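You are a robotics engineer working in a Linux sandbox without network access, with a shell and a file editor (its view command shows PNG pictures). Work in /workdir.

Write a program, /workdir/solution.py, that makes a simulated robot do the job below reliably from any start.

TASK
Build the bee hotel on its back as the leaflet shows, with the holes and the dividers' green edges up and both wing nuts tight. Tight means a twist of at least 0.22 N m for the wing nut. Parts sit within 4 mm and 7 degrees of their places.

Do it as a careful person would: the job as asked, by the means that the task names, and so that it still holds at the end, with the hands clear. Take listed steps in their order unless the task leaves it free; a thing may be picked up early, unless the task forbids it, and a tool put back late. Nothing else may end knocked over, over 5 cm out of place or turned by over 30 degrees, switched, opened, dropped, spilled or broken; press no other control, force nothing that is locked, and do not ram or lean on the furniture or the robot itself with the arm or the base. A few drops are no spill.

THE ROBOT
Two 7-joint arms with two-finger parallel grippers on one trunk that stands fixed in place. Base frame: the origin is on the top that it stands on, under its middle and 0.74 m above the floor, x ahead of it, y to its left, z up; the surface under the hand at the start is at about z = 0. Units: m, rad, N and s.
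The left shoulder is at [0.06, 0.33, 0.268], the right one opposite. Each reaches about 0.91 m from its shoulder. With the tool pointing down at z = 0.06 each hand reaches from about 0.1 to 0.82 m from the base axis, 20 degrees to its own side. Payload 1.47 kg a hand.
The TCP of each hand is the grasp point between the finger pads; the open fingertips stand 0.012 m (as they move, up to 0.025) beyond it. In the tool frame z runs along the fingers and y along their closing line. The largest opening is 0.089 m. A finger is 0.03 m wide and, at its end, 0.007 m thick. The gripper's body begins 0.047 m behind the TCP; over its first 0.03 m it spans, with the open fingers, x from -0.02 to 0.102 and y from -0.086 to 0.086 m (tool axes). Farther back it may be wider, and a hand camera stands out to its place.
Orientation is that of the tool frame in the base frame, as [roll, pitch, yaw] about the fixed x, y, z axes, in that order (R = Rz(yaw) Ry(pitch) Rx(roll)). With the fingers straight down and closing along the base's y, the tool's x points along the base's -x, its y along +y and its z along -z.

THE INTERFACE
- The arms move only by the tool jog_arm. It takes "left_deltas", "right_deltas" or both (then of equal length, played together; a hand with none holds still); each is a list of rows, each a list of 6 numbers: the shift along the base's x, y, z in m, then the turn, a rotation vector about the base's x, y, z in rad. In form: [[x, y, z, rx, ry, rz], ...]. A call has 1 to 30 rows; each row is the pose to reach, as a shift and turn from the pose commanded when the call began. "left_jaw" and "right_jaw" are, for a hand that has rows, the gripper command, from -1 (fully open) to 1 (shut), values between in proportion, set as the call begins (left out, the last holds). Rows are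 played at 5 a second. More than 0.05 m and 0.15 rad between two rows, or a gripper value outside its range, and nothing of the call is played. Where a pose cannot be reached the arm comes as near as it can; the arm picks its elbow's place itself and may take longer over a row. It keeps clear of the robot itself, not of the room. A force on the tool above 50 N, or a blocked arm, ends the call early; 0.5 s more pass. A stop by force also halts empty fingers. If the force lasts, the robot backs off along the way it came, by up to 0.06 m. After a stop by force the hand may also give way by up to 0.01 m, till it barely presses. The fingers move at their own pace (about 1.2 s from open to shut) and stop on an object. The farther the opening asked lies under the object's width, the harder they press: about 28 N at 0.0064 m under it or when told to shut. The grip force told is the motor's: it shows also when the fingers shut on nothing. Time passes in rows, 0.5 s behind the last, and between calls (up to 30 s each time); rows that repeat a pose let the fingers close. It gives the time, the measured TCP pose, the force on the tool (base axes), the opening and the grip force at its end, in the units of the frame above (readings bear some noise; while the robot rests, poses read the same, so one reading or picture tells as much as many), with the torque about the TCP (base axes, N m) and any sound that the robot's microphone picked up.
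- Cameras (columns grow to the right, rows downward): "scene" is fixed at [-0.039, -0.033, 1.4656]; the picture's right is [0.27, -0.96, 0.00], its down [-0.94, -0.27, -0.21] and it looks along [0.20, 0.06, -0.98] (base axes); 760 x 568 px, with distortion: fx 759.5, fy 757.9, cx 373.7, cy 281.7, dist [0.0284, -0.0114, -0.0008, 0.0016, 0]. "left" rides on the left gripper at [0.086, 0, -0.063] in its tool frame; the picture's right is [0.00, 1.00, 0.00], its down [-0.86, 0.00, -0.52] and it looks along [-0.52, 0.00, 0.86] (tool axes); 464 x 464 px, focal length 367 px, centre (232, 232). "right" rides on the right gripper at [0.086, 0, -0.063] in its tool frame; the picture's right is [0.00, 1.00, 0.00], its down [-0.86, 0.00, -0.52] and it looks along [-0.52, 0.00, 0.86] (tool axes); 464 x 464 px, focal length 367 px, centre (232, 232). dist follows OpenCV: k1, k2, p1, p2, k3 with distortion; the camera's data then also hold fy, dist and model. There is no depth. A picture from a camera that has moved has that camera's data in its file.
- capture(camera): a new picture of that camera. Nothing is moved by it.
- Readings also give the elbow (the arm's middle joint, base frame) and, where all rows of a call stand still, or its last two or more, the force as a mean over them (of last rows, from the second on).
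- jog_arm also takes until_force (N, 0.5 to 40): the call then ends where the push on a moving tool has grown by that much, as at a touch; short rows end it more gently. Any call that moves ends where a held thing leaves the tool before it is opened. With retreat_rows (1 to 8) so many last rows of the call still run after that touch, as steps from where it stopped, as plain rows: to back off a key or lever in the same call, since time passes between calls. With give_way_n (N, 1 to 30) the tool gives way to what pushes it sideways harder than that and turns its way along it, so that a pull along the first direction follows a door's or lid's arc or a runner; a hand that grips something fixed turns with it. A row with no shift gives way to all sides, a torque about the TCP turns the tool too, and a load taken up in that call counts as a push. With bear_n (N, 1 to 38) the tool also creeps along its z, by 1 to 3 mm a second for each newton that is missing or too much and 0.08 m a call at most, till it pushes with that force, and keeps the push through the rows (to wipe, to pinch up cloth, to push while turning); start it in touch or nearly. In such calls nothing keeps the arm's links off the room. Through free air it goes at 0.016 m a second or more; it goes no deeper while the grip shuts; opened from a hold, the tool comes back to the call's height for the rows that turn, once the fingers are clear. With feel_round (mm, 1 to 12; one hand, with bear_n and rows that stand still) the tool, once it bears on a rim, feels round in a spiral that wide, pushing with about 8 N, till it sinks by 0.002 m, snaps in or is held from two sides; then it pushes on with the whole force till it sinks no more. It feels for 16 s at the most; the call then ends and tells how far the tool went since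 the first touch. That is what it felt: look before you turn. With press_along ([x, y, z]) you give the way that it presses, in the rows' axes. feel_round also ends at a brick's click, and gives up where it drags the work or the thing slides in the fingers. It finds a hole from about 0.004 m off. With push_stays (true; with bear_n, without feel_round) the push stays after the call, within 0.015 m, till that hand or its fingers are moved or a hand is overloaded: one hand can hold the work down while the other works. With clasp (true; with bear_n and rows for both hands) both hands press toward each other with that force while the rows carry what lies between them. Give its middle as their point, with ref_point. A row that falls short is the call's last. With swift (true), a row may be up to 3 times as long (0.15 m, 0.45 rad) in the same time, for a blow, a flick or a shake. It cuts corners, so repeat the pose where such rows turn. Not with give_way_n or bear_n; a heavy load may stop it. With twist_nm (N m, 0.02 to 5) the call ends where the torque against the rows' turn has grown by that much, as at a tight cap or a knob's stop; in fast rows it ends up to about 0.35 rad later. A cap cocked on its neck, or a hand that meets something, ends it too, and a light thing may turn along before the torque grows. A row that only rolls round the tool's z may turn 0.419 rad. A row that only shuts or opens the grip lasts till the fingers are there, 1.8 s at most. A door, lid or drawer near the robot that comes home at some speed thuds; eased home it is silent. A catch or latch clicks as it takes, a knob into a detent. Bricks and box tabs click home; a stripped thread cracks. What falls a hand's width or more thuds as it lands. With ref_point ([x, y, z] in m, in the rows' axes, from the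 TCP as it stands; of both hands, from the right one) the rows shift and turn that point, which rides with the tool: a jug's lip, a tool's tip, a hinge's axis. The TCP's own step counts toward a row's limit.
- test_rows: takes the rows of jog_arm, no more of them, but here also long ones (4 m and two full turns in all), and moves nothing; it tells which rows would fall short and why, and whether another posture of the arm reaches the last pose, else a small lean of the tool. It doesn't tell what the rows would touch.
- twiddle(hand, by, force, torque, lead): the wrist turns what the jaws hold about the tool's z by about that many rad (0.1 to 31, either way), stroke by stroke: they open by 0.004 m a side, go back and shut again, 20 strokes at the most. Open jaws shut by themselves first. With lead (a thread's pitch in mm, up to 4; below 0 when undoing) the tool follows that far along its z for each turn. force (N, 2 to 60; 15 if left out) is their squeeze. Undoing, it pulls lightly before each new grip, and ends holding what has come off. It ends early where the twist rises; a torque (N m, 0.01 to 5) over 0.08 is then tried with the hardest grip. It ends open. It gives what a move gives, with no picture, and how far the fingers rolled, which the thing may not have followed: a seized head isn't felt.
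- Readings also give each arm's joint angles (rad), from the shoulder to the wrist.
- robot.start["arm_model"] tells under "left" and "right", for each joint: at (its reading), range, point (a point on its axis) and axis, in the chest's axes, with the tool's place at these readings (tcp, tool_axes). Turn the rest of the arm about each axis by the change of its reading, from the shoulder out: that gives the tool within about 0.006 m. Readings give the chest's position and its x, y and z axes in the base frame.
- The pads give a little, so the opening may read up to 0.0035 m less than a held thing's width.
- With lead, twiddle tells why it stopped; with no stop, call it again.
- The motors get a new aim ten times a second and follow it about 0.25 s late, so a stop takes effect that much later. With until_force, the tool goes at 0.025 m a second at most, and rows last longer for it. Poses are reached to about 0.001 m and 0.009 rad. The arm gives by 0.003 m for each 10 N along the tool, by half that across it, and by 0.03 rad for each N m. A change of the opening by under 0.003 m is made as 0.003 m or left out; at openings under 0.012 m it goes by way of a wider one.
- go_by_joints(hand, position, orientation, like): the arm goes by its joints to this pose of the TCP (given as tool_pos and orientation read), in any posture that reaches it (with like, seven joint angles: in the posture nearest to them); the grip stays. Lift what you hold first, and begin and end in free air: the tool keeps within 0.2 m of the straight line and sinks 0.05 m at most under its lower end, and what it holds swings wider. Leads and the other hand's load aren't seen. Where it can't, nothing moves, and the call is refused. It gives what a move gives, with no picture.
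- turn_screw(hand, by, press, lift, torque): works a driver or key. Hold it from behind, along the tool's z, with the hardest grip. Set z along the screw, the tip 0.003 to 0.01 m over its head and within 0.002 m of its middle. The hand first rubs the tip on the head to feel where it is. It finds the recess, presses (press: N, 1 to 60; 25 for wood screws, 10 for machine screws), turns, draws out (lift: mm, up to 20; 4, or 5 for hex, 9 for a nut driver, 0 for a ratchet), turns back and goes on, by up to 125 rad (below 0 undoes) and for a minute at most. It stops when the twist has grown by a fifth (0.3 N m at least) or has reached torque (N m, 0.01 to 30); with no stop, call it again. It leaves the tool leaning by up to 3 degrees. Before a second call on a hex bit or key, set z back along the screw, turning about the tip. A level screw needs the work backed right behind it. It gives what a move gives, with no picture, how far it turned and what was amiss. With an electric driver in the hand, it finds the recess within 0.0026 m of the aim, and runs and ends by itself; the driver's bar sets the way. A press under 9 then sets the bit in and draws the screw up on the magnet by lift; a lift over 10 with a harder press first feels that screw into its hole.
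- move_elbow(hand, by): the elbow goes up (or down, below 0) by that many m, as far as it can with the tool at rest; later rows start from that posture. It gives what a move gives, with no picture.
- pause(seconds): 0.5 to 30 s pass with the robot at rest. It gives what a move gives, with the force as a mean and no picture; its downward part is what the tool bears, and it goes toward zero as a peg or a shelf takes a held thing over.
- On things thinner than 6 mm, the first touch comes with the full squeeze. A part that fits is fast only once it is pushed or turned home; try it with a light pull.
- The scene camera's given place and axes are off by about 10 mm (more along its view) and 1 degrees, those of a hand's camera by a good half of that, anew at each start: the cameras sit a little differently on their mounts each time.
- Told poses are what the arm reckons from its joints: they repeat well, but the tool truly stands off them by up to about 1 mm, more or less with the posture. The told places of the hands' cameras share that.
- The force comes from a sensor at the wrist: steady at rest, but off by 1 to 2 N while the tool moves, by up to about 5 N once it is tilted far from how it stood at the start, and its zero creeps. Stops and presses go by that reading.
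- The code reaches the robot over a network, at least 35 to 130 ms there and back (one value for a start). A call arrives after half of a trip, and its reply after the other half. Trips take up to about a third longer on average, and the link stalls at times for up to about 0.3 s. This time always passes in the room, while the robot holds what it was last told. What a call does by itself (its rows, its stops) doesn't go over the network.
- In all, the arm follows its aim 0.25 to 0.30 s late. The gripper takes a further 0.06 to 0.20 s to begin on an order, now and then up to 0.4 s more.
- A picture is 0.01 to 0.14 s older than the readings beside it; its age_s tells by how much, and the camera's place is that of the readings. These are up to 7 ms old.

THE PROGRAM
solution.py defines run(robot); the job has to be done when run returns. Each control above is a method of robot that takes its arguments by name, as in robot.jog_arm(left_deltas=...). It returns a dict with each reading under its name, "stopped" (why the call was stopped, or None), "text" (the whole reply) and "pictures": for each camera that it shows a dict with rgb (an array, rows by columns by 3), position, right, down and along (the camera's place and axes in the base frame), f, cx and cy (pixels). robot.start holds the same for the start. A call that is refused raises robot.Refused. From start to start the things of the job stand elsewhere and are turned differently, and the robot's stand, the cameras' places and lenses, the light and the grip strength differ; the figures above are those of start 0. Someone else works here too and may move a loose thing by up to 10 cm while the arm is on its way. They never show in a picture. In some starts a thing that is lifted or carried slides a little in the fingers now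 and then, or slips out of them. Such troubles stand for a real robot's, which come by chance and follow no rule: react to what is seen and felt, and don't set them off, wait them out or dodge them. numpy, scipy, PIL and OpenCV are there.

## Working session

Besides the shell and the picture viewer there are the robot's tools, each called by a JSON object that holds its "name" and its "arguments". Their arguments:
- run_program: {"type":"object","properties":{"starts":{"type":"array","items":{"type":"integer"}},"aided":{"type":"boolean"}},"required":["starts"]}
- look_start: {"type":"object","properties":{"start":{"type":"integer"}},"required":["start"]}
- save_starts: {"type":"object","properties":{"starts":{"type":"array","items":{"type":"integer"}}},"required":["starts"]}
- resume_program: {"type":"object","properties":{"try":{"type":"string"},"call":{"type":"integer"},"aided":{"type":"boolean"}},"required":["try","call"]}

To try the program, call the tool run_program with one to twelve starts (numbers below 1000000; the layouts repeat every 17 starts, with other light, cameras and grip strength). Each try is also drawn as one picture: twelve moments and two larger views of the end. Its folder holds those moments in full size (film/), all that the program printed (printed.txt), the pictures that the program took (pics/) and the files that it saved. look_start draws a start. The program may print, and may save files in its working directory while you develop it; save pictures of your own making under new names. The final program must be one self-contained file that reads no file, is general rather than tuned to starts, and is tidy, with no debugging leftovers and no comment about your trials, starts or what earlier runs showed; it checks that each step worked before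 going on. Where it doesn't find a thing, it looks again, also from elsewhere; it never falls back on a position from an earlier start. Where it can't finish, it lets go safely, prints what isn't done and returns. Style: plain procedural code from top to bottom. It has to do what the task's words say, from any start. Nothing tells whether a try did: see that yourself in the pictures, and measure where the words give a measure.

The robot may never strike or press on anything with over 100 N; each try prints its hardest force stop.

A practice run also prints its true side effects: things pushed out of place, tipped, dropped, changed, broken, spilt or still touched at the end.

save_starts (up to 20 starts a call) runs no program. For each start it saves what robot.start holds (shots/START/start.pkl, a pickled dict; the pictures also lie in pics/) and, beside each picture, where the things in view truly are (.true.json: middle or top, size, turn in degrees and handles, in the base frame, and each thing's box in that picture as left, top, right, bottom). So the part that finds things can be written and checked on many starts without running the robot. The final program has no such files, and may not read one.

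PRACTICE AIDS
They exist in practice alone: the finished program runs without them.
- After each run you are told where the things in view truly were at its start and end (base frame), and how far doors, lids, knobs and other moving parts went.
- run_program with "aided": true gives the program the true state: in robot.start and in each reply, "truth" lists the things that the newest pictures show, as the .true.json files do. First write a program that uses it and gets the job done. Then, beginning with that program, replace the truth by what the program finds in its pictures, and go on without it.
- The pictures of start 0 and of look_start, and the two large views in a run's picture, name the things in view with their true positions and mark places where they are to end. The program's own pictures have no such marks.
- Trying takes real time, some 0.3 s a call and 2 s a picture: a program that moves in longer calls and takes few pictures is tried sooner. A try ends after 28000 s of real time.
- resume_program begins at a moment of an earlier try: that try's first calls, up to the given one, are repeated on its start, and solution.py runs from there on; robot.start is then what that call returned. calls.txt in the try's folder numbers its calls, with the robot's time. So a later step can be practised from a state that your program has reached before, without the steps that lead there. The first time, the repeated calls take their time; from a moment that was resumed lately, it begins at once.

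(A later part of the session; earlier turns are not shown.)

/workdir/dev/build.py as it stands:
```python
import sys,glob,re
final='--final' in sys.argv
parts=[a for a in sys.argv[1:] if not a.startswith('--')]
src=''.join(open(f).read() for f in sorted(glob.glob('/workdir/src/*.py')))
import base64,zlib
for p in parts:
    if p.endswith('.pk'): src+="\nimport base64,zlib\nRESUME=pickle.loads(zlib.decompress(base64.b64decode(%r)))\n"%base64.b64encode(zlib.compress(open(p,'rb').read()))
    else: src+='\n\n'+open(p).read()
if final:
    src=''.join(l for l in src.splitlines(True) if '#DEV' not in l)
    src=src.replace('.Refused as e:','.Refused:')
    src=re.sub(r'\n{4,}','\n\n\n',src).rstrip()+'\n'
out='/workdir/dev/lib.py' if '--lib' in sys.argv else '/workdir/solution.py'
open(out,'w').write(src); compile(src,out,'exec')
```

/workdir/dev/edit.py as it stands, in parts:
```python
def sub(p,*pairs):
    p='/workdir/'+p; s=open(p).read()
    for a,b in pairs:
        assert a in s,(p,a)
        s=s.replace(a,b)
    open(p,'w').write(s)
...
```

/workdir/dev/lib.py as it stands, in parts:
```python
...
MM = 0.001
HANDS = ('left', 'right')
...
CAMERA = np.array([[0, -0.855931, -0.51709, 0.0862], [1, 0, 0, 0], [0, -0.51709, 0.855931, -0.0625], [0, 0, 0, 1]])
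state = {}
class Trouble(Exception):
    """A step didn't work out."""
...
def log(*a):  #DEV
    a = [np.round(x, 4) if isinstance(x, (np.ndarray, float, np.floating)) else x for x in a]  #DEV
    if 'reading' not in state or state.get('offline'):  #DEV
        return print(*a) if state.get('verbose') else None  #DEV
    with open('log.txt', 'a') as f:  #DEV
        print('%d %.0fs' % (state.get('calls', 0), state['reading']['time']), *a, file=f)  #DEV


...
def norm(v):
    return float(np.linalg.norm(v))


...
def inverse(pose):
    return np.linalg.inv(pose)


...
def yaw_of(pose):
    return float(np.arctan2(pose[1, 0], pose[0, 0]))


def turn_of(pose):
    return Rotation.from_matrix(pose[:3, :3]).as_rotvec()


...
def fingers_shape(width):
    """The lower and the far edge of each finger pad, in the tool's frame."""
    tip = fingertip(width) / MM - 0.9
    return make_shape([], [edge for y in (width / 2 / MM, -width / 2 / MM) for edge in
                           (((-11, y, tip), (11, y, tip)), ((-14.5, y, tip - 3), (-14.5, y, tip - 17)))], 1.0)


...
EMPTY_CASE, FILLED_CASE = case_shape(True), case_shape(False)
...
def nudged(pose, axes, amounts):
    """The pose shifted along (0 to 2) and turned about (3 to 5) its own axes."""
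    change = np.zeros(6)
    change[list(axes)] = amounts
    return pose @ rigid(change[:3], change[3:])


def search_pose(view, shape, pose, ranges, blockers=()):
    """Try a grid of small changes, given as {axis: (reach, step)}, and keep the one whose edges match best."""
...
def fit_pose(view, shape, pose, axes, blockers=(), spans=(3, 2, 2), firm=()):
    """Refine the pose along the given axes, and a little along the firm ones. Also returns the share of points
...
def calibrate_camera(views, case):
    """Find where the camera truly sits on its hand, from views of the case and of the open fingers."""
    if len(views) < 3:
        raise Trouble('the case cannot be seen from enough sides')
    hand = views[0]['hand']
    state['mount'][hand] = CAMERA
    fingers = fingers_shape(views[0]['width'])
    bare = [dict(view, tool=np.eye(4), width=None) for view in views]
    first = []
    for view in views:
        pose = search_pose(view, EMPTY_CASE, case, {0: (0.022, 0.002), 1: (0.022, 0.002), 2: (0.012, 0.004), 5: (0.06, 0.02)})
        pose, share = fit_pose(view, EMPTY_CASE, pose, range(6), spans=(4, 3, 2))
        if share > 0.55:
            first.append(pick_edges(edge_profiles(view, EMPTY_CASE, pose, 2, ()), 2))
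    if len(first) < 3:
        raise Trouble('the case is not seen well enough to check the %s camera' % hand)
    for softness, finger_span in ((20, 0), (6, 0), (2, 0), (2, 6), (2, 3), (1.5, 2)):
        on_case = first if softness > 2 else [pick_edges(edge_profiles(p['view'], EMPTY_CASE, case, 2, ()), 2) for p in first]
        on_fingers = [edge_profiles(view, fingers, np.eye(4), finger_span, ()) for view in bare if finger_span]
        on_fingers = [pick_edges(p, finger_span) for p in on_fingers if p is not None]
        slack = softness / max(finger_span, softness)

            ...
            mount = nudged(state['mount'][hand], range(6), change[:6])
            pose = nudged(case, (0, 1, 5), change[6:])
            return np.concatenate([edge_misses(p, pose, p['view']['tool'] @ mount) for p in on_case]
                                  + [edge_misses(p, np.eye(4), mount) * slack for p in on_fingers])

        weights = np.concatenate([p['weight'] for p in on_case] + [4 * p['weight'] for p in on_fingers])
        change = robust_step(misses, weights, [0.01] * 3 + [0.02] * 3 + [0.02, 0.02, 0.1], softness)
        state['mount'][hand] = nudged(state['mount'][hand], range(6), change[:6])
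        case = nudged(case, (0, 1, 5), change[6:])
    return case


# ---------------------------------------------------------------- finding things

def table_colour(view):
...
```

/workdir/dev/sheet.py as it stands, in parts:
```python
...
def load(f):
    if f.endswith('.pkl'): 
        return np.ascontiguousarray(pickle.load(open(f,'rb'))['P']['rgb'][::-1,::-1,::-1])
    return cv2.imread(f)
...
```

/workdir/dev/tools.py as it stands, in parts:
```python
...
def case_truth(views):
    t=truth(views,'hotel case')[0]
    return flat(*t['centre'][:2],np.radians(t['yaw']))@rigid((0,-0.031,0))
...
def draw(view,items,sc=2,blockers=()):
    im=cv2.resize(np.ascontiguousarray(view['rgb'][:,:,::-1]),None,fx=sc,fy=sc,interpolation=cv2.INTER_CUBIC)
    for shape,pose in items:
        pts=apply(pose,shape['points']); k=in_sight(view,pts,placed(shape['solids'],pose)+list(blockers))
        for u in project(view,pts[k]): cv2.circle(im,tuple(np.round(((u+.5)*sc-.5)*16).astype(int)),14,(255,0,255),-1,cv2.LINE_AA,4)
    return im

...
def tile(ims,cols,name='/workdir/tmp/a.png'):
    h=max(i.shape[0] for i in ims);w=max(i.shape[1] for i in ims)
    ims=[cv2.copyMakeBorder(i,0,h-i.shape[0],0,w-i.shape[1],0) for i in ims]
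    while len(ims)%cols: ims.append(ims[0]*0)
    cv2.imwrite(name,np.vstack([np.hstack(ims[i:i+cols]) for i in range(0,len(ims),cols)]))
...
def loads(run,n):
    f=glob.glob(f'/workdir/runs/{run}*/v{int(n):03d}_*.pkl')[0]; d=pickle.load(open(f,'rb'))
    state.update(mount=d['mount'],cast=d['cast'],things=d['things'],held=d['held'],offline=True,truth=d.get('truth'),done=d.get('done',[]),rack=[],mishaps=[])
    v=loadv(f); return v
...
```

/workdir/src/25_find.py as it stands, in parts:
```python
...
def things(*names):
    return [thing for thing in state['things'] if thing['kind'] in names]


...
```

```bash
cd /workdir/dev; python3 sum.py 047 | grep -v "not recog\|straighten\|no route\|NOTE set down\|left the tool" | cut -c1-150 | awk '/^==/{n=0} {n++; if(n<26) print}'
```

```text
== 047_start86
   log left cos | 191 303s in hand 0.8046 [-1.1 0.3 9.1] [-0. 0. -3.8] width 0.0464 TRUE [ 0.8 0.4 -0.3] yaw 0.0 tilt 0
   log right co | 215 342s TROUBLE the log has slipped out of the fingers
   log right co | 245 394s TROUBLE the log is not where it was
   upturned log | 263 415s TROUBLE the upturned log does not keep its place
   upturned log | 278 430s TROUBLE the upturned log does not keep its place
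   upturned log | 293 447s TROUBLE the upturned log does not keep its place
   lying log ri | 328 503s near 0 0.7314 [-2.4652 0.3782] -0.0003 TRUE [0.3 0.8 0.5] yaw 89.7 tilt 90
   cane bundle  | 377 583s in hand 0.8667 [ 0.5 -0. 4.3] [ 0. -0. 3.] width 0.0464 TRUE [1.1 0.2 0.9] yaw 0.3 tilt 1
   failed tests 1 ; last: 686 1079s checkpoint 12
== 047_start87
   block right  | 172 284s in hand 0.9588 [0.7 0. 6.4] [-0. 0. 0.1] width 0.0472 TRUE [-0.6 1.4 0.4] yaw 0.6 tilt 0
   failed tests 0 ; last: 553 893s checkpoint 12
== 047_start88
   failed tests 1 ; last: 544 869s checkpoint 12
== 047_start89
   short divide | 95 168s near 0.032 0.5 [-3.1454 0.3749] 0.0002 TRUE [-0.4 8.1 0. ] yaw -0.8 tilt 0
   short divide | 97 172s near 0 0.4438 [2.9999 1.3938] 0.0013 TRUE [1. 5.1 0. ] yaw -0.8 tilt 0
   short divide | 104 184s in hand 0.6054 [11.6 0.4 0. ] [-0. -0. 0.3] width 0.0059 TRUE [ 1.3 3.1 -0. ] yaw -0.5 tilt 0
   short divide | 104 184s TROUBLE the short divider has slid in the fingers
   short divide | 119 209s near 0.032 0.4408 [-4.0525 0.4046] -0.0019 TRUE [ 7.8 -3.1 0. ] yaw -1.0 tilt 0
   short divide | 121 212s near 0 0.415 [-2.4 0.276] 0.0011 TRUE [ 9.9 -4.3 0. ] yaw -1.0 tilt 0
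   short divide | 127 221s in hand 0.6115 [12.3 0.5 0. ] [-0. -0. 0.2] width 0.0059 TRUE [ 1.1 3.8 -0.3] yaw -0.5 tilt 0
   short divide | 127 221s TROUBLE the short divider has slid in the fingers
   short divide | 142 248s near 0.032 0.4914 [1.9642 0.1136] -0.0021 TRUE [0.5 2.8 0. ] yaw -0.7 tilt 0
   short divide | 150 258s case 0.4784 [-2.3634 2.7591] 0.9032 TRUE [-1.9 2.7 0.5] yaw -1.1 tilt 0
   short divide | 161 284s in hand 0.5171 [0. 0.5 0. ] [-0. -0. 1.1] width 0.0059 TRUE [ 1.2 1.3 -0.1] yaw -1.5 tilt 0
   short divide | 161 284s case 0.5126 [-2.219 1.5855] 0.8237 TRUE [-1.8 2.1 0.5] yaw -1.0 tilt 0
   short divide | 163 287s case 0.4113 [-1.5895 -0.0211] 0.2068 TRUE [-3.4 2.7 0.5] yaw -1.2 tilt 0
   short divide | 174 312s case 0.5141 [-2.4229 1.9535] 0.9414 TRUE [-2.1 2.3 0.5] yaw -1.1 tilt 0
   short divide | 176 315s case 0.3885 [-1.485 -0.2007] -0.0369 TRUE [-3.5 2.6 0.5] yaw -1.1 tilt 0
   short divide | 182 328s TROUBLE the short divider does not go into its place
   short divide | 205 369s near 0.032 0.4978 [-2.0954 0.8092] 0.0 TRUE [ 2.1 -1.7 0. ] yaw -0.4 tilt 0
   short divide | 214 386s in hand 0.5735 [-0.8 0.2 0. ] [-0. -0. 0.] width 0.0059 TRUE [ 0.5 1.7 -0.2] yaw -0.1 tilt 0
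   short divide | 214 386s case 0.5163 [-2.0575 1.2201] 0.845 TRUE [-1.9 2.2 0.5] yaw -1.0 tilt 0
   short divide | 216 389s case 0.4127 [-1.0837 -0.5469] 0.025 TRUE [-3.1 2. 0.5] yaw -1.0 tilt 0
   short divide | 227 414s in hand 0.7647 [-0.4 0.7 0. ] [ 0. 0. -0.6] width 0.0059 TRUE [-0.1 -0.4 -4.8] yaw -0.7 tilt 2
   short divide | 227 414s case 0.5018 [-2.4718 1.7916] 0.8726 TRUE [-2.1 2.3 0.5] yaw -1.1 tilt 0
   short divide | 229 417s in hand 0.6618 [-0.2 -0.1 0. ] [0. 0. 0.5] width 0.0059 TRUE [-0.7 0.4 -4.4] yaw -0.6 tilt 2
   short divide | 229 417s case 0.3769 [-0.9125 -0.5338] 0.0242 TRUE [-3.1 2.1 0.5] yaw -1.1 tilt 0
== 047_start90
   lying nut ri | 295 481s near 0.032 0.1963 [ 3.3566 -5.4368] -0.1368 TRUE [46.2 85. 0. ] yaw 10.7 tilt 90
   lying nut ri | 295 481s TROUBLE the lying nut is not between the fingers
   nut on its | 312 504s TROUBLE the grip on the nut on its left wing is not as it should be
   nut on its | 319 514s TROUBLE the nut on its left wing does not stand as it did
   standing nut | 356 560s TROUBLE the hand has no room to turn the wing nut
   failed tests 8 ; last: 577 958s checkpoint 12
== 047_start91
   standing nut | 320 530s near 0.032 0.002 [-2.3444 3.315 ] 0.045 TRUE [ 6.4 -62.8 -0.5] yaw -9.1 tilt 0
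   standing nut | 320 530s TROUBLE the standing nut is not between the fingers
   failed tests 0 ; last: 586 975s checkpoint 12
== 047_start92
   standing nut | 438 691s case 0.7253 [-0.8714 8.4837] -4.9546 TRUE [0.4 0.8 0.5] yaw -0.3 tilt 0
   failed tests 1 ; last: 563 889s checkpoint 12
== 047_start93
   short divide | 132 233s down: short by 2.3886 force [-0.1 0.1 0.4]
   block right  | 175 297s in hand 0.851 [ 0.9 -0. 2.9] [ 0. 0. -0.2] width 0.0473 TRUE [-0.4 -0.1 -0.4] yaw 0.4 tilt 0
   standing nut | 480 761s in hand 0.9324 [2.5 0. 0. ] [0. 0. 0.8] width 0.0377 TRUE [ 1.4 -0.6 -0.9] yaw 1.0 tilt 0
   standing nut | 576 916s case 0.8077 [-3.5701 0.727 ] -1.6115 TRUE [ 0.7 -0.5 0.5] yaw -0.1 tilt 0
   failed tests 23 ; last: 576 916s checkpoint 12
== 047_start94
   lying nut ri | 309 479s near 0.032 0.006 [-1.0963 -2.5412] -0.0001 TRUE [60. 40.9 -1. ] yaw 7.8 tilt 122
   lying nut ri | 309 479s TROUBLE the lying nut is not between the fingers
   standing nut | 350 541s in hand 0.5527 [-0.3 -0.1 0. ] [-0. 0. -0.9] width 0.0375 TRUE [-0.2 -0.8 -0. ] yaw -0.9 tilt 1
   standing nut | 352 543s in hand 0.5796 [-0. 0. 0.] [0. 0. 0.1] width 0.0375 TRUE [-0.2 0.2 0.1] yaw -0.8 tilt 0
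   standing nut | 354 544s in hand 0.5359 [ 0. -0. 0.] [ 0. 0. -0.1] width 0.0375 TRUE [-0.2 0.2 -0.3] yaw -0.9 tilt 1
   standing nut | 438 682s TROUBLE the nut on both wings cannot be reached
   standing nut | 535 828s fell short [0.0005 0.0007 0.0149] [ 0. -0. -0.] [0.138, 0.339, 0.223, 2.269, -0.138, 0.546, 2.035]
   nut on both | 541 839s TROUBLE the nut on both wings is not where it was
   nut on both | 544 844s TROUBLE the standing nut cannot be reached
   standing nut | 642 1009s TROUBLE the standing nut is not where it was
   standing nut | 645 1014s TROUBLE the standing nut cannot be reached
   standing nut | 743 1178s TROUBLE the standing nut is not where it was
   standing nut | 746 1184s TROUBLE the standing nut cannot be reached
   standing nut | 844 1350s TROUBLE the standing nut is not where it was
   standing nut | 847 1355s TROUBLE the standing nut cannot be reached
   standing nut | 945 1519s TROUBLE the standing nut is not where it was
   standing nut | 948 1525s TROUBLE the standing nut cannot be reached
   standing nut | 1046 1686s TROUBLE the standing nut is not where it was
   standing nut | 1049 1692s TROUBLE the standing nut cannot be reached
   standing nut | 1147 1856s TROUBLE the standing nut is not where it was
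   standing nut | 1150 1862s TROUBLE the standing nut cannot be reached
   standing nut | 1248 2018s TROUBLE the standing nut is not where it was
   standing nut | 1251 2023s TROUBLE the standing nut cannot be reached
   failed tests 0 ; last: 1251 2023s checkpoint 11
== 047_start95
   short divide | 106 181s down: short by 1.5874 force [ 0.4 -0.2 0.5]
   short divide | 126 208s in hand 0.6618 [-7. -0.3 0. ] [-0. 0. -0.4] width 0.0059 TRUE [ 4.8 0.5 -12.2] yaw 0.1 tilt 1
   short divide | 126 208s TROUBLE the short divider has slid in the fingers
   cane bundle  | 263 415s in hand 0.9198 [-0.8 -0. 2.2] [-0. -0. -2.2] width 0.0464 TRUE [-0.5 -0.5 0.5] yaw -0.1 tilt 0
   guard left c | 307 481s TROUBLE the guard has slipped out of the fingers
   standing nut | 372 585s in hand 0.5783 [0.2 0. 0. ] [-0. -0. -1.3] width 0.0374 TRUE [ 0.4 -1.3 0.2] yaw 0.2 tilt 0
   failed tests 0 ; last: 589 944s checkpoint 12
== 047_start96
   short divide | 100 171s TROUBLE the short divider has slid in the fingers
   cane bundle  | 257 412s in hand 0.8572 [ 0.6 -0. 0.4] [-0. -0. 5.2] width 0.0469 TRUE [-0.3 -1. 0.3] yaw -0.4 tilt 0
   cane bundle  | 278 445s TROUBLE the cane bundle has slipped out of the fingers
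   cane bundle  | 315 504s TROUBLE the cane bundle has slipped out of the fingers
   guard left c | 381 614s in hand 0.5789 [-1. 0.2 1.2] [-0. 0. -0.] width 0.0201 TRUE [ 0.1 -0.7 -2. ] yaw 0.2 tilt 4
   guard left c | 383 617s in hand 0.5678 [-0. 0. 0.1] [-0. 0. 0.] width 0.0201 TRUE [ 0.6 -1. -1.4] yaw -0.4 tilt 3
   standing nut | 441 710s in hand 0.7468 [0.4 0. 0. ] [ 0. 3. -0.9] width 0.0376 TRUE [-0.7 -1.9 -0.1] yaw -1.7 tilt 3
   failed tests 0 ; last: 661 1085s checkpoint 12
== 047_start97
   short divide | 124 204s in hand 1.0 [-2.3 0.1 0. ] [ 0. -0. 0.1] width 0.006 TRUE [ 1.9 -0.7 -2.6] yaw -0.6 tilt 3
   short divide | 124 204s TROUBLE the short divider has slid in the fingers
   short divide | 146 239s TROUBLE the short divider has slipped out of the fingers
   short divide | 169 276s near 0.032 0.8357 [ 0.3094 -0.2802] -0.0011 TRUE [ 4.5 -0.4 0. ] yaw 0.4 tilt 8
   short divide | 171 279s near 0 0.7178 [-0.3539 0.3598] 0.0005 TRUE [ 4.8 -0.1 0. ] yaw 0.3 tilt 8
   block right  | 199 326s TROUBLE the block has slipped out of the fingers
   block right  | 241 381s in hand 0.8933 [ 0.2 -0.1 4.7] [ 0. -0. -0.1] width 0.0472 TRUE [ 1.2 -1.5 -0.5] yaw -0.4 tilt 0
   guard left c | 354 550s in hand 0.6474 [-0.2 -0. 2.4] [ 0. 3.1 -0. ] width 0.02 TRUE [0.6 0.1 0.5] yaw 0.5 tilt 4
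   failed tests 2 ; last: 617 986s checkpoint 12
```

```bash
cd /workdir; sed -n '1,/^10[5-9] /p' runs/047_start89/log.txt | grep -v "seen" | cut -c1-200 | head -40; ls runs/047_start89/v0[0-6]*| xargs -n1 basename | tr '\n' ' '; grep -n "calib" src/*.py
```

```text
28 29s    leaflet 0.6836
62 84s    leaflet 0.6754
62 84s stock [('case', [0.399, 0.143]), ('leaflet', [0.557, 0.056]), ('long divider', [0.319, 0.342]), ('guard', [0.499, 0.396]), ('log', [0.169, -0.296]), ('cane bundle', [0.39, -0.369]), ('cane bund
62 84s checkpoint 0
62 84s    NOTE straighten right False [-1.541, -0.293, 2.482, 1.698, 0.19, 1.216, -2.044]
66 123s pick long divider right cost 1.7687 at [0.3188 0.3423] lean 0.55 [0.808, 0.522, 0.379, 1.81, 0.176, 0.353, -0.635]
70 127s    near 0.032 0.8748 [-0.0331  0.0681] 0.0003 TRUE [ 0.5 -0.8  0. ] yaw -0.2 tilt 0
72 130s    near 0 0.8971 [-0.1909  0.0405] 0.0 TRUE [ 0.6 -0.7  0. ] yaw -0.2 tilt 0
74 133s    side push 0.1007 0.0059
74 133s    width 0.0059 force [0.2 0.2 0.4]
77 139s put long divider cost 0.2443 [0. 0.] 0 0 [1.473, 0.41, -0.387, 1.74, -0.468, 1.028, 1.742]
78 139s    in hand 1.0 [ 0.1 -0.1 -0. ] [0.  0.  0.2] width 0.0059 TRUE [-1.  -0.3  0.6] yaw -0.6 tilt 0
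78 139s    case 0.9383 [-0.4931 -0.4511] -0.0838 TRUE [-0.6 -0.6  0.5] yaw -0.1 tilt 0
79 142s    aimed [ 0.1883  0.2035 -0.5064] 0.958
80 142s    in hand 1.0 [-0.1  0.1  0. ] [-0.  -0.  -0.1] width 0.0059 TRUE [ 0.2 -0.3  0.9] yaw 0.0 tilt 0
80 142s    case 0.9601 [0.3091 0.0953] -0.0574 TRUE [-0.2 -0.7  0.5] yaw -0.1 tilt 0
81 143s    aimed [ 0.2261  0.2853 -0.1093] 0.951
82 150s    down: short by -1.0093 force [-0.7  0.5  0.7]
86 154s    case 0.9221 [ 0.1265 -0.2968] 0.114 TRUE [-0.3 -1.   0.5] yaw -0.2 tilt 0
86 154s    sits long divider 0.9887 [ 0.4428 -0.1676] -0.2473 TRUE [ 0.5 -0.1  0. ] yaw 0.1 tilt 0
86 154s checkpoint 1
91 164s pick short divider left cost 2.229 at [0.2798 0.3469] lean 0.55 [-0.602, -1.332, 1.23, 2.716, 0.616, 1.405, 1.454]
92 164s    NOTE not recognised, share there 0.5389
95 168s    near 0.032 0.5 [-3.1454  0.3749] 0.0002 TRUE [-0.4  8.1  0. ] yaw -0.8 tilt 0
97 172s    near 0 0.4438 [2.9999 1.3938] 0.0013 TRUE [1.  5.1 0. ] yaw -0.8 tilt 0
99 174s    side push 0.1973 0.0059
99 174s    width 0.0059 force [ 0.  -0.6  0. ]
103 184s put short divider cost 0.3416 [-0.028  0.   ] 0 0 [0.014, -0.051, 0.129, 2.269, 0.602, 1.147, -2.126]
104 184s    in hand 0.6054 [11.6  0.4  0. ] [-0.  -0.   0.3] width 0.0059 TRUE [ 1.3  3.1 -0. ] yaw -0.5 tilt 0
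104 184s TROUBLE the short divider has slid in the fingers
104 184s checkpoint 1
107 196s    stop: stopped in row 29 (left hand): the force on the tool changed by as much as was asked; the commanded pose now l
v005_right.pkl v008_right.pkl v011_right.pkl v014_right.pkl v019_left.pkl v022_left.pkl v025_left.pkl v028_left.pkl v031_left.pkl v034_left.pkl v037_left.pkl v040_left.pkl v043_left.pkl v050_right.pkl v053_right.pkl v056_right.pkl v059_right.pkl v062_right.pkl v067_right.pkl src/20_vision.py:158:def calibrate_camera(views, case):
src/40_plan.py:222:    return calibrate_camera(list(views_from(hand, poses[::-SIDE[hand]])), guess)
```

```bash
cd /workdir; python3 dev/build.py --lib; cd dev; cat > t17.py <<'EOF'
from tools import *
import sys
run=sys.argv[1]
d=pickle.load(open(f'/workdir/runs/{run}/state062.pk','rb')) if os.path.exists(f'/workdir/runs/{run}/state062.pk') else None
for h in HANDS:
    c=inverse(CAMERA)@d['mount'][h]; print(h,(c[:3,3]/MM).round(1),np.degrees(turn_of(c)).round(2))
vs=[loads(run,n) for n in (31,34,37,40,43)]
case=case_truth(vs); guess=things('case')[0]['pose']
print('guess',(inverse(case)@guess)[:3,3]/MM,np.degrees(yaw_of(inverse(case)@guess)))
state['mount']['left']=CAMERA
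ims=[]
for view in vs:
    pose = search_pose(view, EMPTY_CASE, guess, {0: (0.022, 0.002), 1: (0.022, 0.002), 2: (0.012, 0.004), 5: (0.06, 0.02)})
    pose, share = fit_pose(view, EMPTY_CASE, pose, range(6), spans=(4, 3, 2))
    c=inverse(case)@pose; print(share,(c[:3,3]/MM).round(1),np.degrees(turn_of(c)).round(2))
    ims.append(np.ascontiguousarray(draw(view,[(EMPTY_CASE,pose)],1.1)[::-1,::-1]))
out=calibrate_camera(vs,guess); c=inverse(case)@out; print('case',(c[:3,3]/MM).round(1),np.degrees(turn_of(c)).round(2))
c=inverse(CAMERA)@state['mount']['left']; print((c[:3,3]/MM).round(1),np.degrees(turn_of(c)).round(2))
v=vs[2]; ims.append(np.ascontiguousarray(draw(dict(v,width=None),[(EMPTY_CASE,out),(fingers_shape(v['width']),v['tool'])],1.1)[::-1,::-1]))
tile(ims,3)
EOF
python3 t17.py 047_start89
```

```text
left [-2.3  1.1  6.9] [ 2.1   1.33 -0.61]
right [-1.  -2.2 -5.2] [-0.04  0.13  0.4 ]
guess [17.67462879  4.7555369   0.        ] -1.9999999999999718
0.4895400106906891 [ 0.8 -0.1 10. ] [-0.15  1.87  0.75]
0.5712130665779114 [13.7  5.1  5.2] [ 0.   -1.75 -0.12]
0.5586986541748047 [-1.  -1.9  7.7] [-0.73  0.6  -0.  ]
0.5529192686080933 [-0.5 -5.2  8.1] [1.1  0.25 0.14]
0.5379184484481812 [-0.2  3.7 16.1] [ 1.09 -0.21  0.27]
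case [-2.4  3.2  0. ] [0.   0.   1.01]
[-2.3  1.1  6.9] [ 2.1   1.33 -0.61]
```

View /workdir/tmp/a.png

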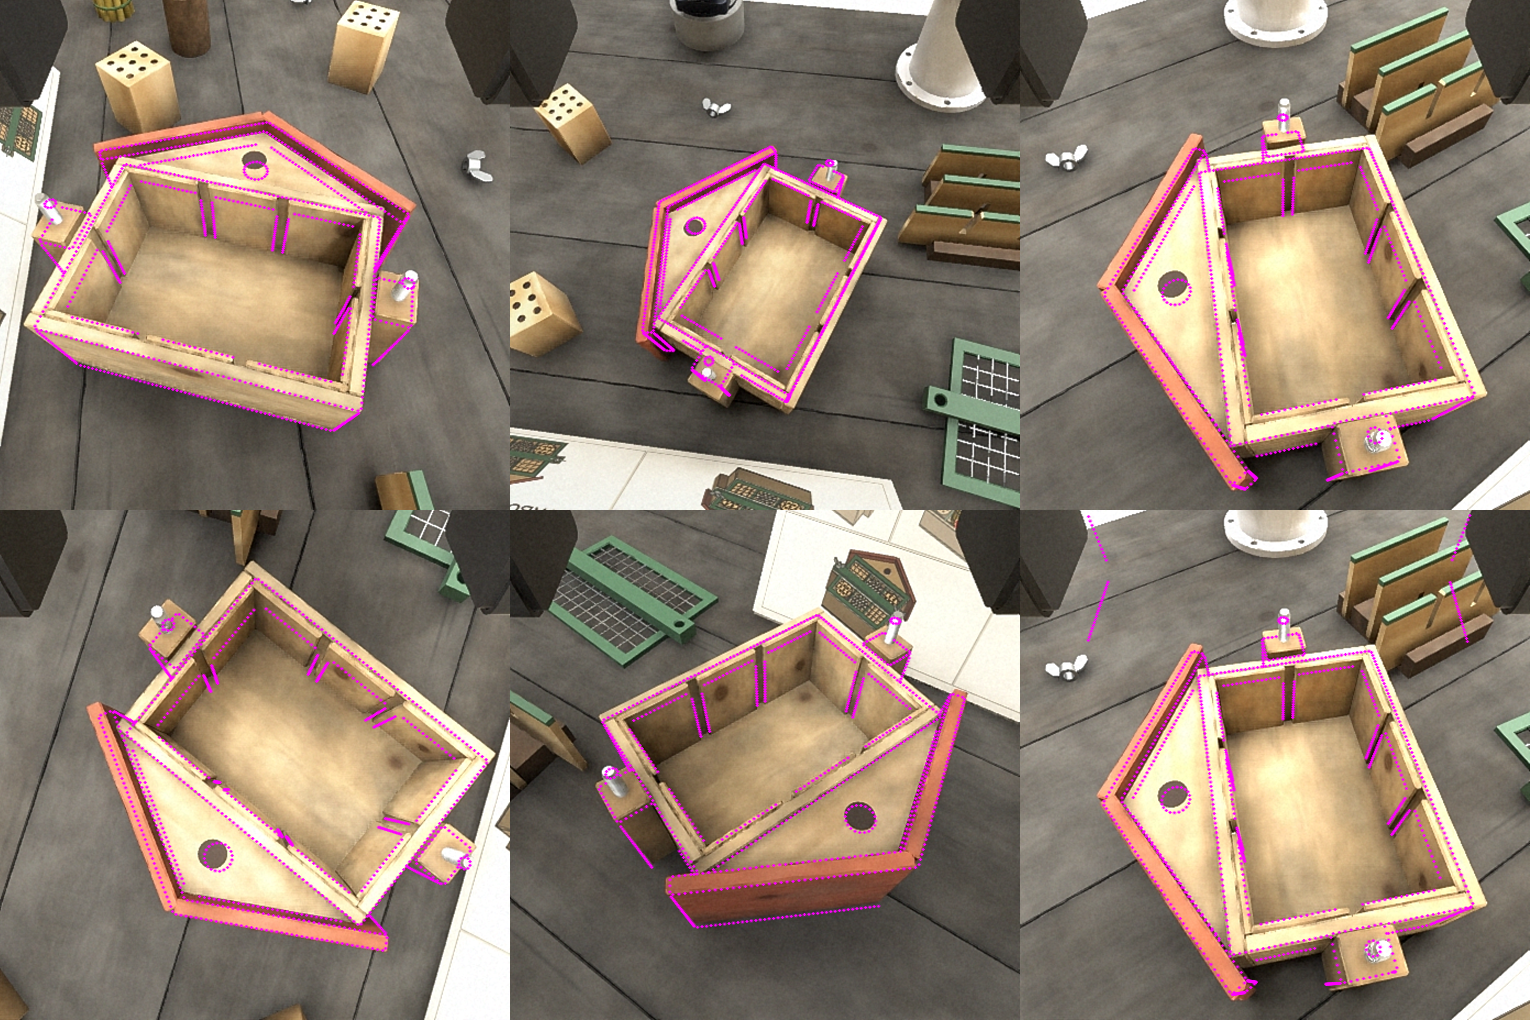

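```bash
cd /workdir/dev; cat > t18.py <<'EOF'
from tools import *
import time
seen={};rows=[]
for r in sorted(glob.glob('/workdir/runs/0[34]*')):
    fs=sorted(glob.glob(r+'/state0[4-7]*.pk'))
    s=r.split('start')[-1]
    if not fs or s in seen: continue
    d=pickle.load(open(fs[0],'rb')); seen[s]=r
    for h in HANDS:
        c=inverse(CAMERA)@d['mount'][h]; rows.append(np.r_[c[:3,3]/MM,np.degrees(turn_of(c))])
rows=np.array(rows); print(len(rows),rows.std(0).round(2),rows.min(0).round(1),rows.max(0).round(1))
run='047_start89'
vs=[loads(run,n) for n in (31,34,37,40,43)]
case=case_truth(vs); guess=things('case')[0]['pose']; state['mount']['left']=CAMERA
for view in vs:
    t=time.time()
    pose = search_pose(view, EMPTY_CASE, guess, {0: (0.036, 0.003), 1: (0.036, 0.003), 2: (0.032, 0.004), 5: (0.06, 0.02)})
    pose, share = fit_pose(view, EMPTY_CASE, pose, range(6), spans=(4, 3, 2))
    c=inverse(case)@pose; print(share,(c[:3,3]/MM).round(1),np.degrees(turn_of(c)).round(2),time.time()-t)
EOF
python3 t18.py
```

```text
160 [3.6  3.27 6.53 0.36 0.38 0.35] [-10.9  -8.  -13.8  -0.9  -1.   -1. ] [10.   7.1 15.3  2.1  1.3  1. ]
0.9041072726249695 [ 1.7 -1.1 20.8] [ 0.81 -0.16  0.01] 4.052294969558716
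0.9286980032920837 [ 2.6 -1.3 21.4] [-0.03 -0.52  0.14] 3.97719669342041
0.8514767289161682 [-1.6 -2.  21. ] [-0.46 -0.5  -0.  ] 3.859164237976074
0.9256541132926941 [ 4.3 -8.6 19.6] [-0.89 -0.08  0.21] 2.9044597148895264
0.8223758935928345 [-0.9  1.6 21.1] [-0.37  0.8  -0.01] 3.5749552249908447
```

```bash
cd /workdir; cat > dev/e.py <<'EOF'
from edit import *
sub('src/20_vision.py',
("""        pose = search_pose(view, EMPTY_CASE, case, {0: (0.022, 0.002), 1: (0.022, 0.002), 2: (0.012, 0.004), 5: (0.06, 0.02)})
        pose, share = fit_pose(view, EMPTY_CASE, pose, range(6), spans=(4, 3, 2))
        if share > 0.55:
""","""        pose = search_pose(view, EMPTY_CASE, case, {0: (0.039, 0.003), 1: (0.039, 0.003), 2: (0.035, 0.005), 5: (0.09, 0.03)})
        pose, share = fit_pose(view, EMPTY_CASE, pose, range(6), spans=(4, 3, 2, 2))
        log('   first fit', share)  #DEV
        if share > 0.65:
"""),
("""        case = nudged(case, (0, 1, 5), change[6:])
    return case
""","""        case = nudged(case, (0, 1, 5), change[6:])
    log('   camera', hand, [round(fit_pose(view, EMPTY_CASE, case, (0, 1, 5))[1], 2) for view in views], (inverse(CAMERA) @ state['mount'][hand])[:3, 3] / MM)  #DEV
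    if np.median([fit_pose(view, EMPTY_CASE, case, (0, 1, 5))[1] for view in views]) < 0.65:
        raise Trouble('the pictures of the %s camera do not agree with each other' % hand)
    return case
"""))
EOF
cd dev; python3 e.py; cd ..; python3 dev/build.py --lib; cd dev; cat > t19.py <<'EOF'
from tools import *
import lib,sys,time
part=int(sys.argv[1])
runs=sorted(glob.glob('/workdir/runs/04[267]_*'))[part::2]
for r in runs:
    name=r.split('/')[-1]
    ds={int(os.path.basename(f)[1:4]):pickle.load(open(f,'rb')) for f in sorted(glob.glob(r+'/v0[0-6]*.pkl'))}
    old=pickle.load(open(sorted(glob.glob(r+'/state0*.pk'))[0],'rb'))['mount']
    for h in HANDS:
        ns=[n for n,d in ds.items() if d['hand']==h and 0<len(d['things'])<=2]
        vs=[loads(name,n) for n in ns]; guess=things('case')[0]['pose']; logs=[]
        lib.log=lambda *a: logs.append(a)
        t=time.time()
        try: out=calibrate_camera(vs,guess)
        except Trouble as e: print(name,h,e,logs); continue
        c=inverse(old[h])@state['mount'][h]
        print(name,h[0],'first %.2f'%min(l[1] for l in logs[:-1]),'final',min(logs[-1][2]),np.median(logs[-1][2]),'diff %.1f'%(norm(c[:3,3])/MM),'%.0fs'%(time.time()-t),flush=True)
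EOF
(timeout 560 python3 t19.py 0 > ../tmp/c0.txt & timeout 560 python3 t19.py 1 > ../tmp/c1.txt; wait); cat ../tmp/c0.txt ../tmp/c1.txt | sort -k4 -n | cut -c1-200 | awk 'NR<14 || /diff [1-9]/'; cat ../tmp/c?.txt | wc -l
```

```text
042_start56 r first 0.84 final 0.84 0.9 diff 0.0 16s
042_start72 l first 0.84 final 0.84 0.9 diff 0.0 25s
042_start72 r first 0.84 final 0.84 0.9 diff 0.0 23s
042_start73 r first 0.84 final 0.84 0.915 diff 0.0 19s
042_start74 l first 0.84 final 0.84 0.88 diff 0.0 20s
046_start75 l first 0.85 final 0.86 0.91 diff 0.0 22s
046_start75 r first 0.85 final 0.84 0.93 diff 0.0 22s
046_start80 r first 0.85 final 0.84 0.89 diff 0.0 23s
046_start83 l first 0.85 final 0.85 0.88 diff 0.0 21s
042_start56 l first 0.86 final 0.85 0.89 diff 0.0 20s
042_start65 l first 0.86 final 0.86 0.91 diff 0.1 21s
042_start68 l first 0.86 final 0.86 0.87 diff 0.0 23s
046_start68 l first 0.86 final 0.85 0.87 diff 0.0 20s
50
```

```bash
cd /workdir; sed -i 's/if share > 0.65:/if share > 0.7:/; s/for view in views\]) < 0.65:/for view in views]) < 0.7:/' src/20_vision.py; grep -n "> 0.7:\|< 0.7:" src/20_vision.py; sed -n '/^30[0-9] /,/^31[0-9] /p;/^43[0-9] /,/^44[0-9] /p;/^53[0-9] /,/^55[0-9] /p;/^63[0-9] /,/^645 /p' runs/047_start94/log.txt | grep -v "stroke" | cut -c1-170 | head -60; ls runs/047_start94/v{30,31,53,54,64}* | xargs -n1 basename | tr '\n' ' '
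```

```text
171:        if share > 0.7:
192:    if np.median([fit_pose(view, EMPTY_CASE, case, (0, 1, 5))[1] for view in views]) < 0.7:
300 463s    case 0.7738 [-0.1346 -0.3027] 0.1331 TRUE [0.8 0.4 0.5] yaw -0.1 tilt 0
300 463s    sits guard 0.8289 [0.6919 0.7705] -0.0997 TRUE [ 0.1 -0.5  0. ] yaw 0.0 tilt 0
300 463s checkpoint 10
305 475s pick lying nut right cost 2.2441 at [ 0.4628 -0.1549] lean 0.3 [1.885, -0.597, -1.628, 2.398, -0.476, 0.705, -1.044]
306 475s      seen standing nut 0.5141 0.208 [ 0.3606 -0.1988] 1.2918
306 475s      seen lying nut 0.8872 1.0 [ 0.4621 -0.1545] -3.0676
306 475s      seen lying nut 0.6338 0.0552 [ 0.519  -0.0985] -2.1772
306 475s      seen lying nut 0.6245 0.3472 [ 0.3551 -0.1747] -1.807
306 475s      seen lying nut 0.6147 0.0133 [ 0.3959 -0.196 ] -1.2168
306 475s      seen nut on both wings 0.8465 0.7571 [ 0.4622 -0.1553] -3.0724
306 475s      seen nut on both wings 0.6491 0.4 [ 0.3625 -0.1682] -1.5348
306 475s      seen nut on both wings 0.6265 0.0541 [ 0.5185 -0.0979] -2.028
306 475s      seen nut on its left wing 0.877 0.5305 [ 0.4612 -0.1557] -3.0939
306 475s      seen nut on its left wing 0.6248 0.056 [ 0.5192 -0.0996] -2.0707
306 475s      seen nut on its left wing 0.6188 0.4027 [ 0.3599 -0.1702] -1.5413
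306 475s      seen nut on its left wing 0.6056 0.054 [ 0.3843 -0.2002] -1.1739
306 475s      seen nut on its right wing 0.877 0.4286 [ 0.4618 -0.1548] -3.1262
306 475s      seen nut on its right wing 0.6248 0.0083 [ 0.5291 -0.1054] -2.0043
306 475s      seen nut on its right wing 0.6188 0.3446 [ 0.3576 -0.1712] -1.5526
306 475s      seen nut on its right wing 0.6056 0.0108 [ 0.3973 -0.1972] -1.1797
309 479s    near 0.032 0.006 [-1.0963 -2.5412] -0.0001 TRUE [60.  40.9 -1. ] yaw 7.8 tilt 122
309 479s TROUBLE the lying nut is not between the fingers
309 479s checkpoint 10
315 487s      seen standing nut 0.5134 0.4062 [ 0.34   -0.1746] -0.9421
434 679s       proof [0.15, 0.19, 0.2, 0.24, 0.24, 0.27, 0.27, 0.39, 0.33, 0.37]
436 680s tight at 95.5322 TRUE [-0.3  0.3 -0. ] yaw 0.7 tilt 0
438 682s    case 0.673 [-0.724  -0.2273] -0.7332 TRUE [-0.1  0.2  0.5] yaw -0.3 tilt 0
438 682s checkpoint 11
438 682s TROUBLE the nut on both wings cannot be reached
438 682s checkpoint 11
444 688s      seen lying nut 0.8023 0.8857 [ 0.5243 -0.1112] -2.9355
531 815s drag nut on both wings right 4.648 (np.float64(-0.030000000000000027), np.float64(-0.0519615242270663), 0)
532 815s      seen lying nut 0.6657 0.357 [ 0.5228 -0.1114] -2.9639
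532 815s      seen nut on both wings 0.7163 1.0 [ 0.5233 -0.1115] -2.9234
532 815s      seen nut on its left wing 0.6602 0.4542 [ 0.5221 -0.1156] -3.1041
532 815s      seen nut on its right wing 0.6602 0.3784 [ 0.524  -0.1147] -2.8245
534 824s    stop: stopped in row 30 (right hand): the force on the tool changed by as much as was asked; the commanded pose now 
535 828s    fell short [0.0005 0.0007 0.0149] [ 0. -0. -0.] [0.138, 0.339, 0.223, 2.269, -0.138, 0.546, 2.035]
535 828s    dragged [-30.3019 -52.1982 -12.5586] [-0.9  0.6  0.4]
539 837s pick nut on both wings right cost 3.2456 at [ 0.4933 -0.1634] lean 0.3 [-0.209, 0.164, 0.433, 2.246, 0.335, 0.773, -1.817]
541 839s      seen standing nut 0.8335 0.9688 [ 0.52   -0.1341] -0.7468
541 839s      seen upturned nut 0.6808 0.4775 [ 0.5173 -0.1317] -0.7812
541 839s    NOTE not recognised, share there 0.0875
541 839s TROUBLE the nut on both wings is not where it was
541 839s checkpoint 11
544 844s TROUBLE the standing nut cannot be reached
544 844s checkpoint 11
547 847s      seen standing nut 0.8104 0.9062 [ 0.521  -0.1343] -0.7449
547 847s      seen upturned nut 0.8085 0.5391 [ 0.5224 -0.1339] -0.8649
547 847s      seen lying nut 0.6037 0.2 [ 0.2421 -0.1063] 0.6857
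547 847s      seen nut on both wings 0.6041 0.4837 [ 0.5219 -0.1304] -0.7426
550 853s      seen standing nut 0.9371 0.9688 [ 0.5205 -0.1336] -0.7458
633 992s drag standing nut right 1.4078 (np.float64(-0.030000000000000027), np.float64(-0.0519615242270663), 0)
634 992s      seen standing nut 0.8978 1.0 [ 0.5205 -0.1341] -0.7485
634 992s      seen upturned nut 0.622 0.4171 [ 0.5191 -0.1306] -0.5122
637 1003s    dragged [ 0.618   0.2448 -4.0586] [-1.4 -0.1  0.5]
640 1007s pick standing nut right cost 0.025 at [ 0.4905 -0.1861] lean 0.0 [-0.044, 0.126, 0.368, 2.265, -0.061, 0.757, -0.454]
642 1009s      seen standing nut 0.8832 0.9219 [ 0.5206 -0.1344] -0.7362
642 1009s      seen upturned nut 0.6494 0.4238 [ 0.5209 -0.135 ] -0.7396
642 1009s    NOTE not recognised, share there 0.0895
v300_left.pkl v306_right.pkl v309_right.pkl v315_right.pkl v318_right.pkl v532_right.pkl v541_right.pkl v547_right.pkl v642_right.pkl v648_right.pkl 
```

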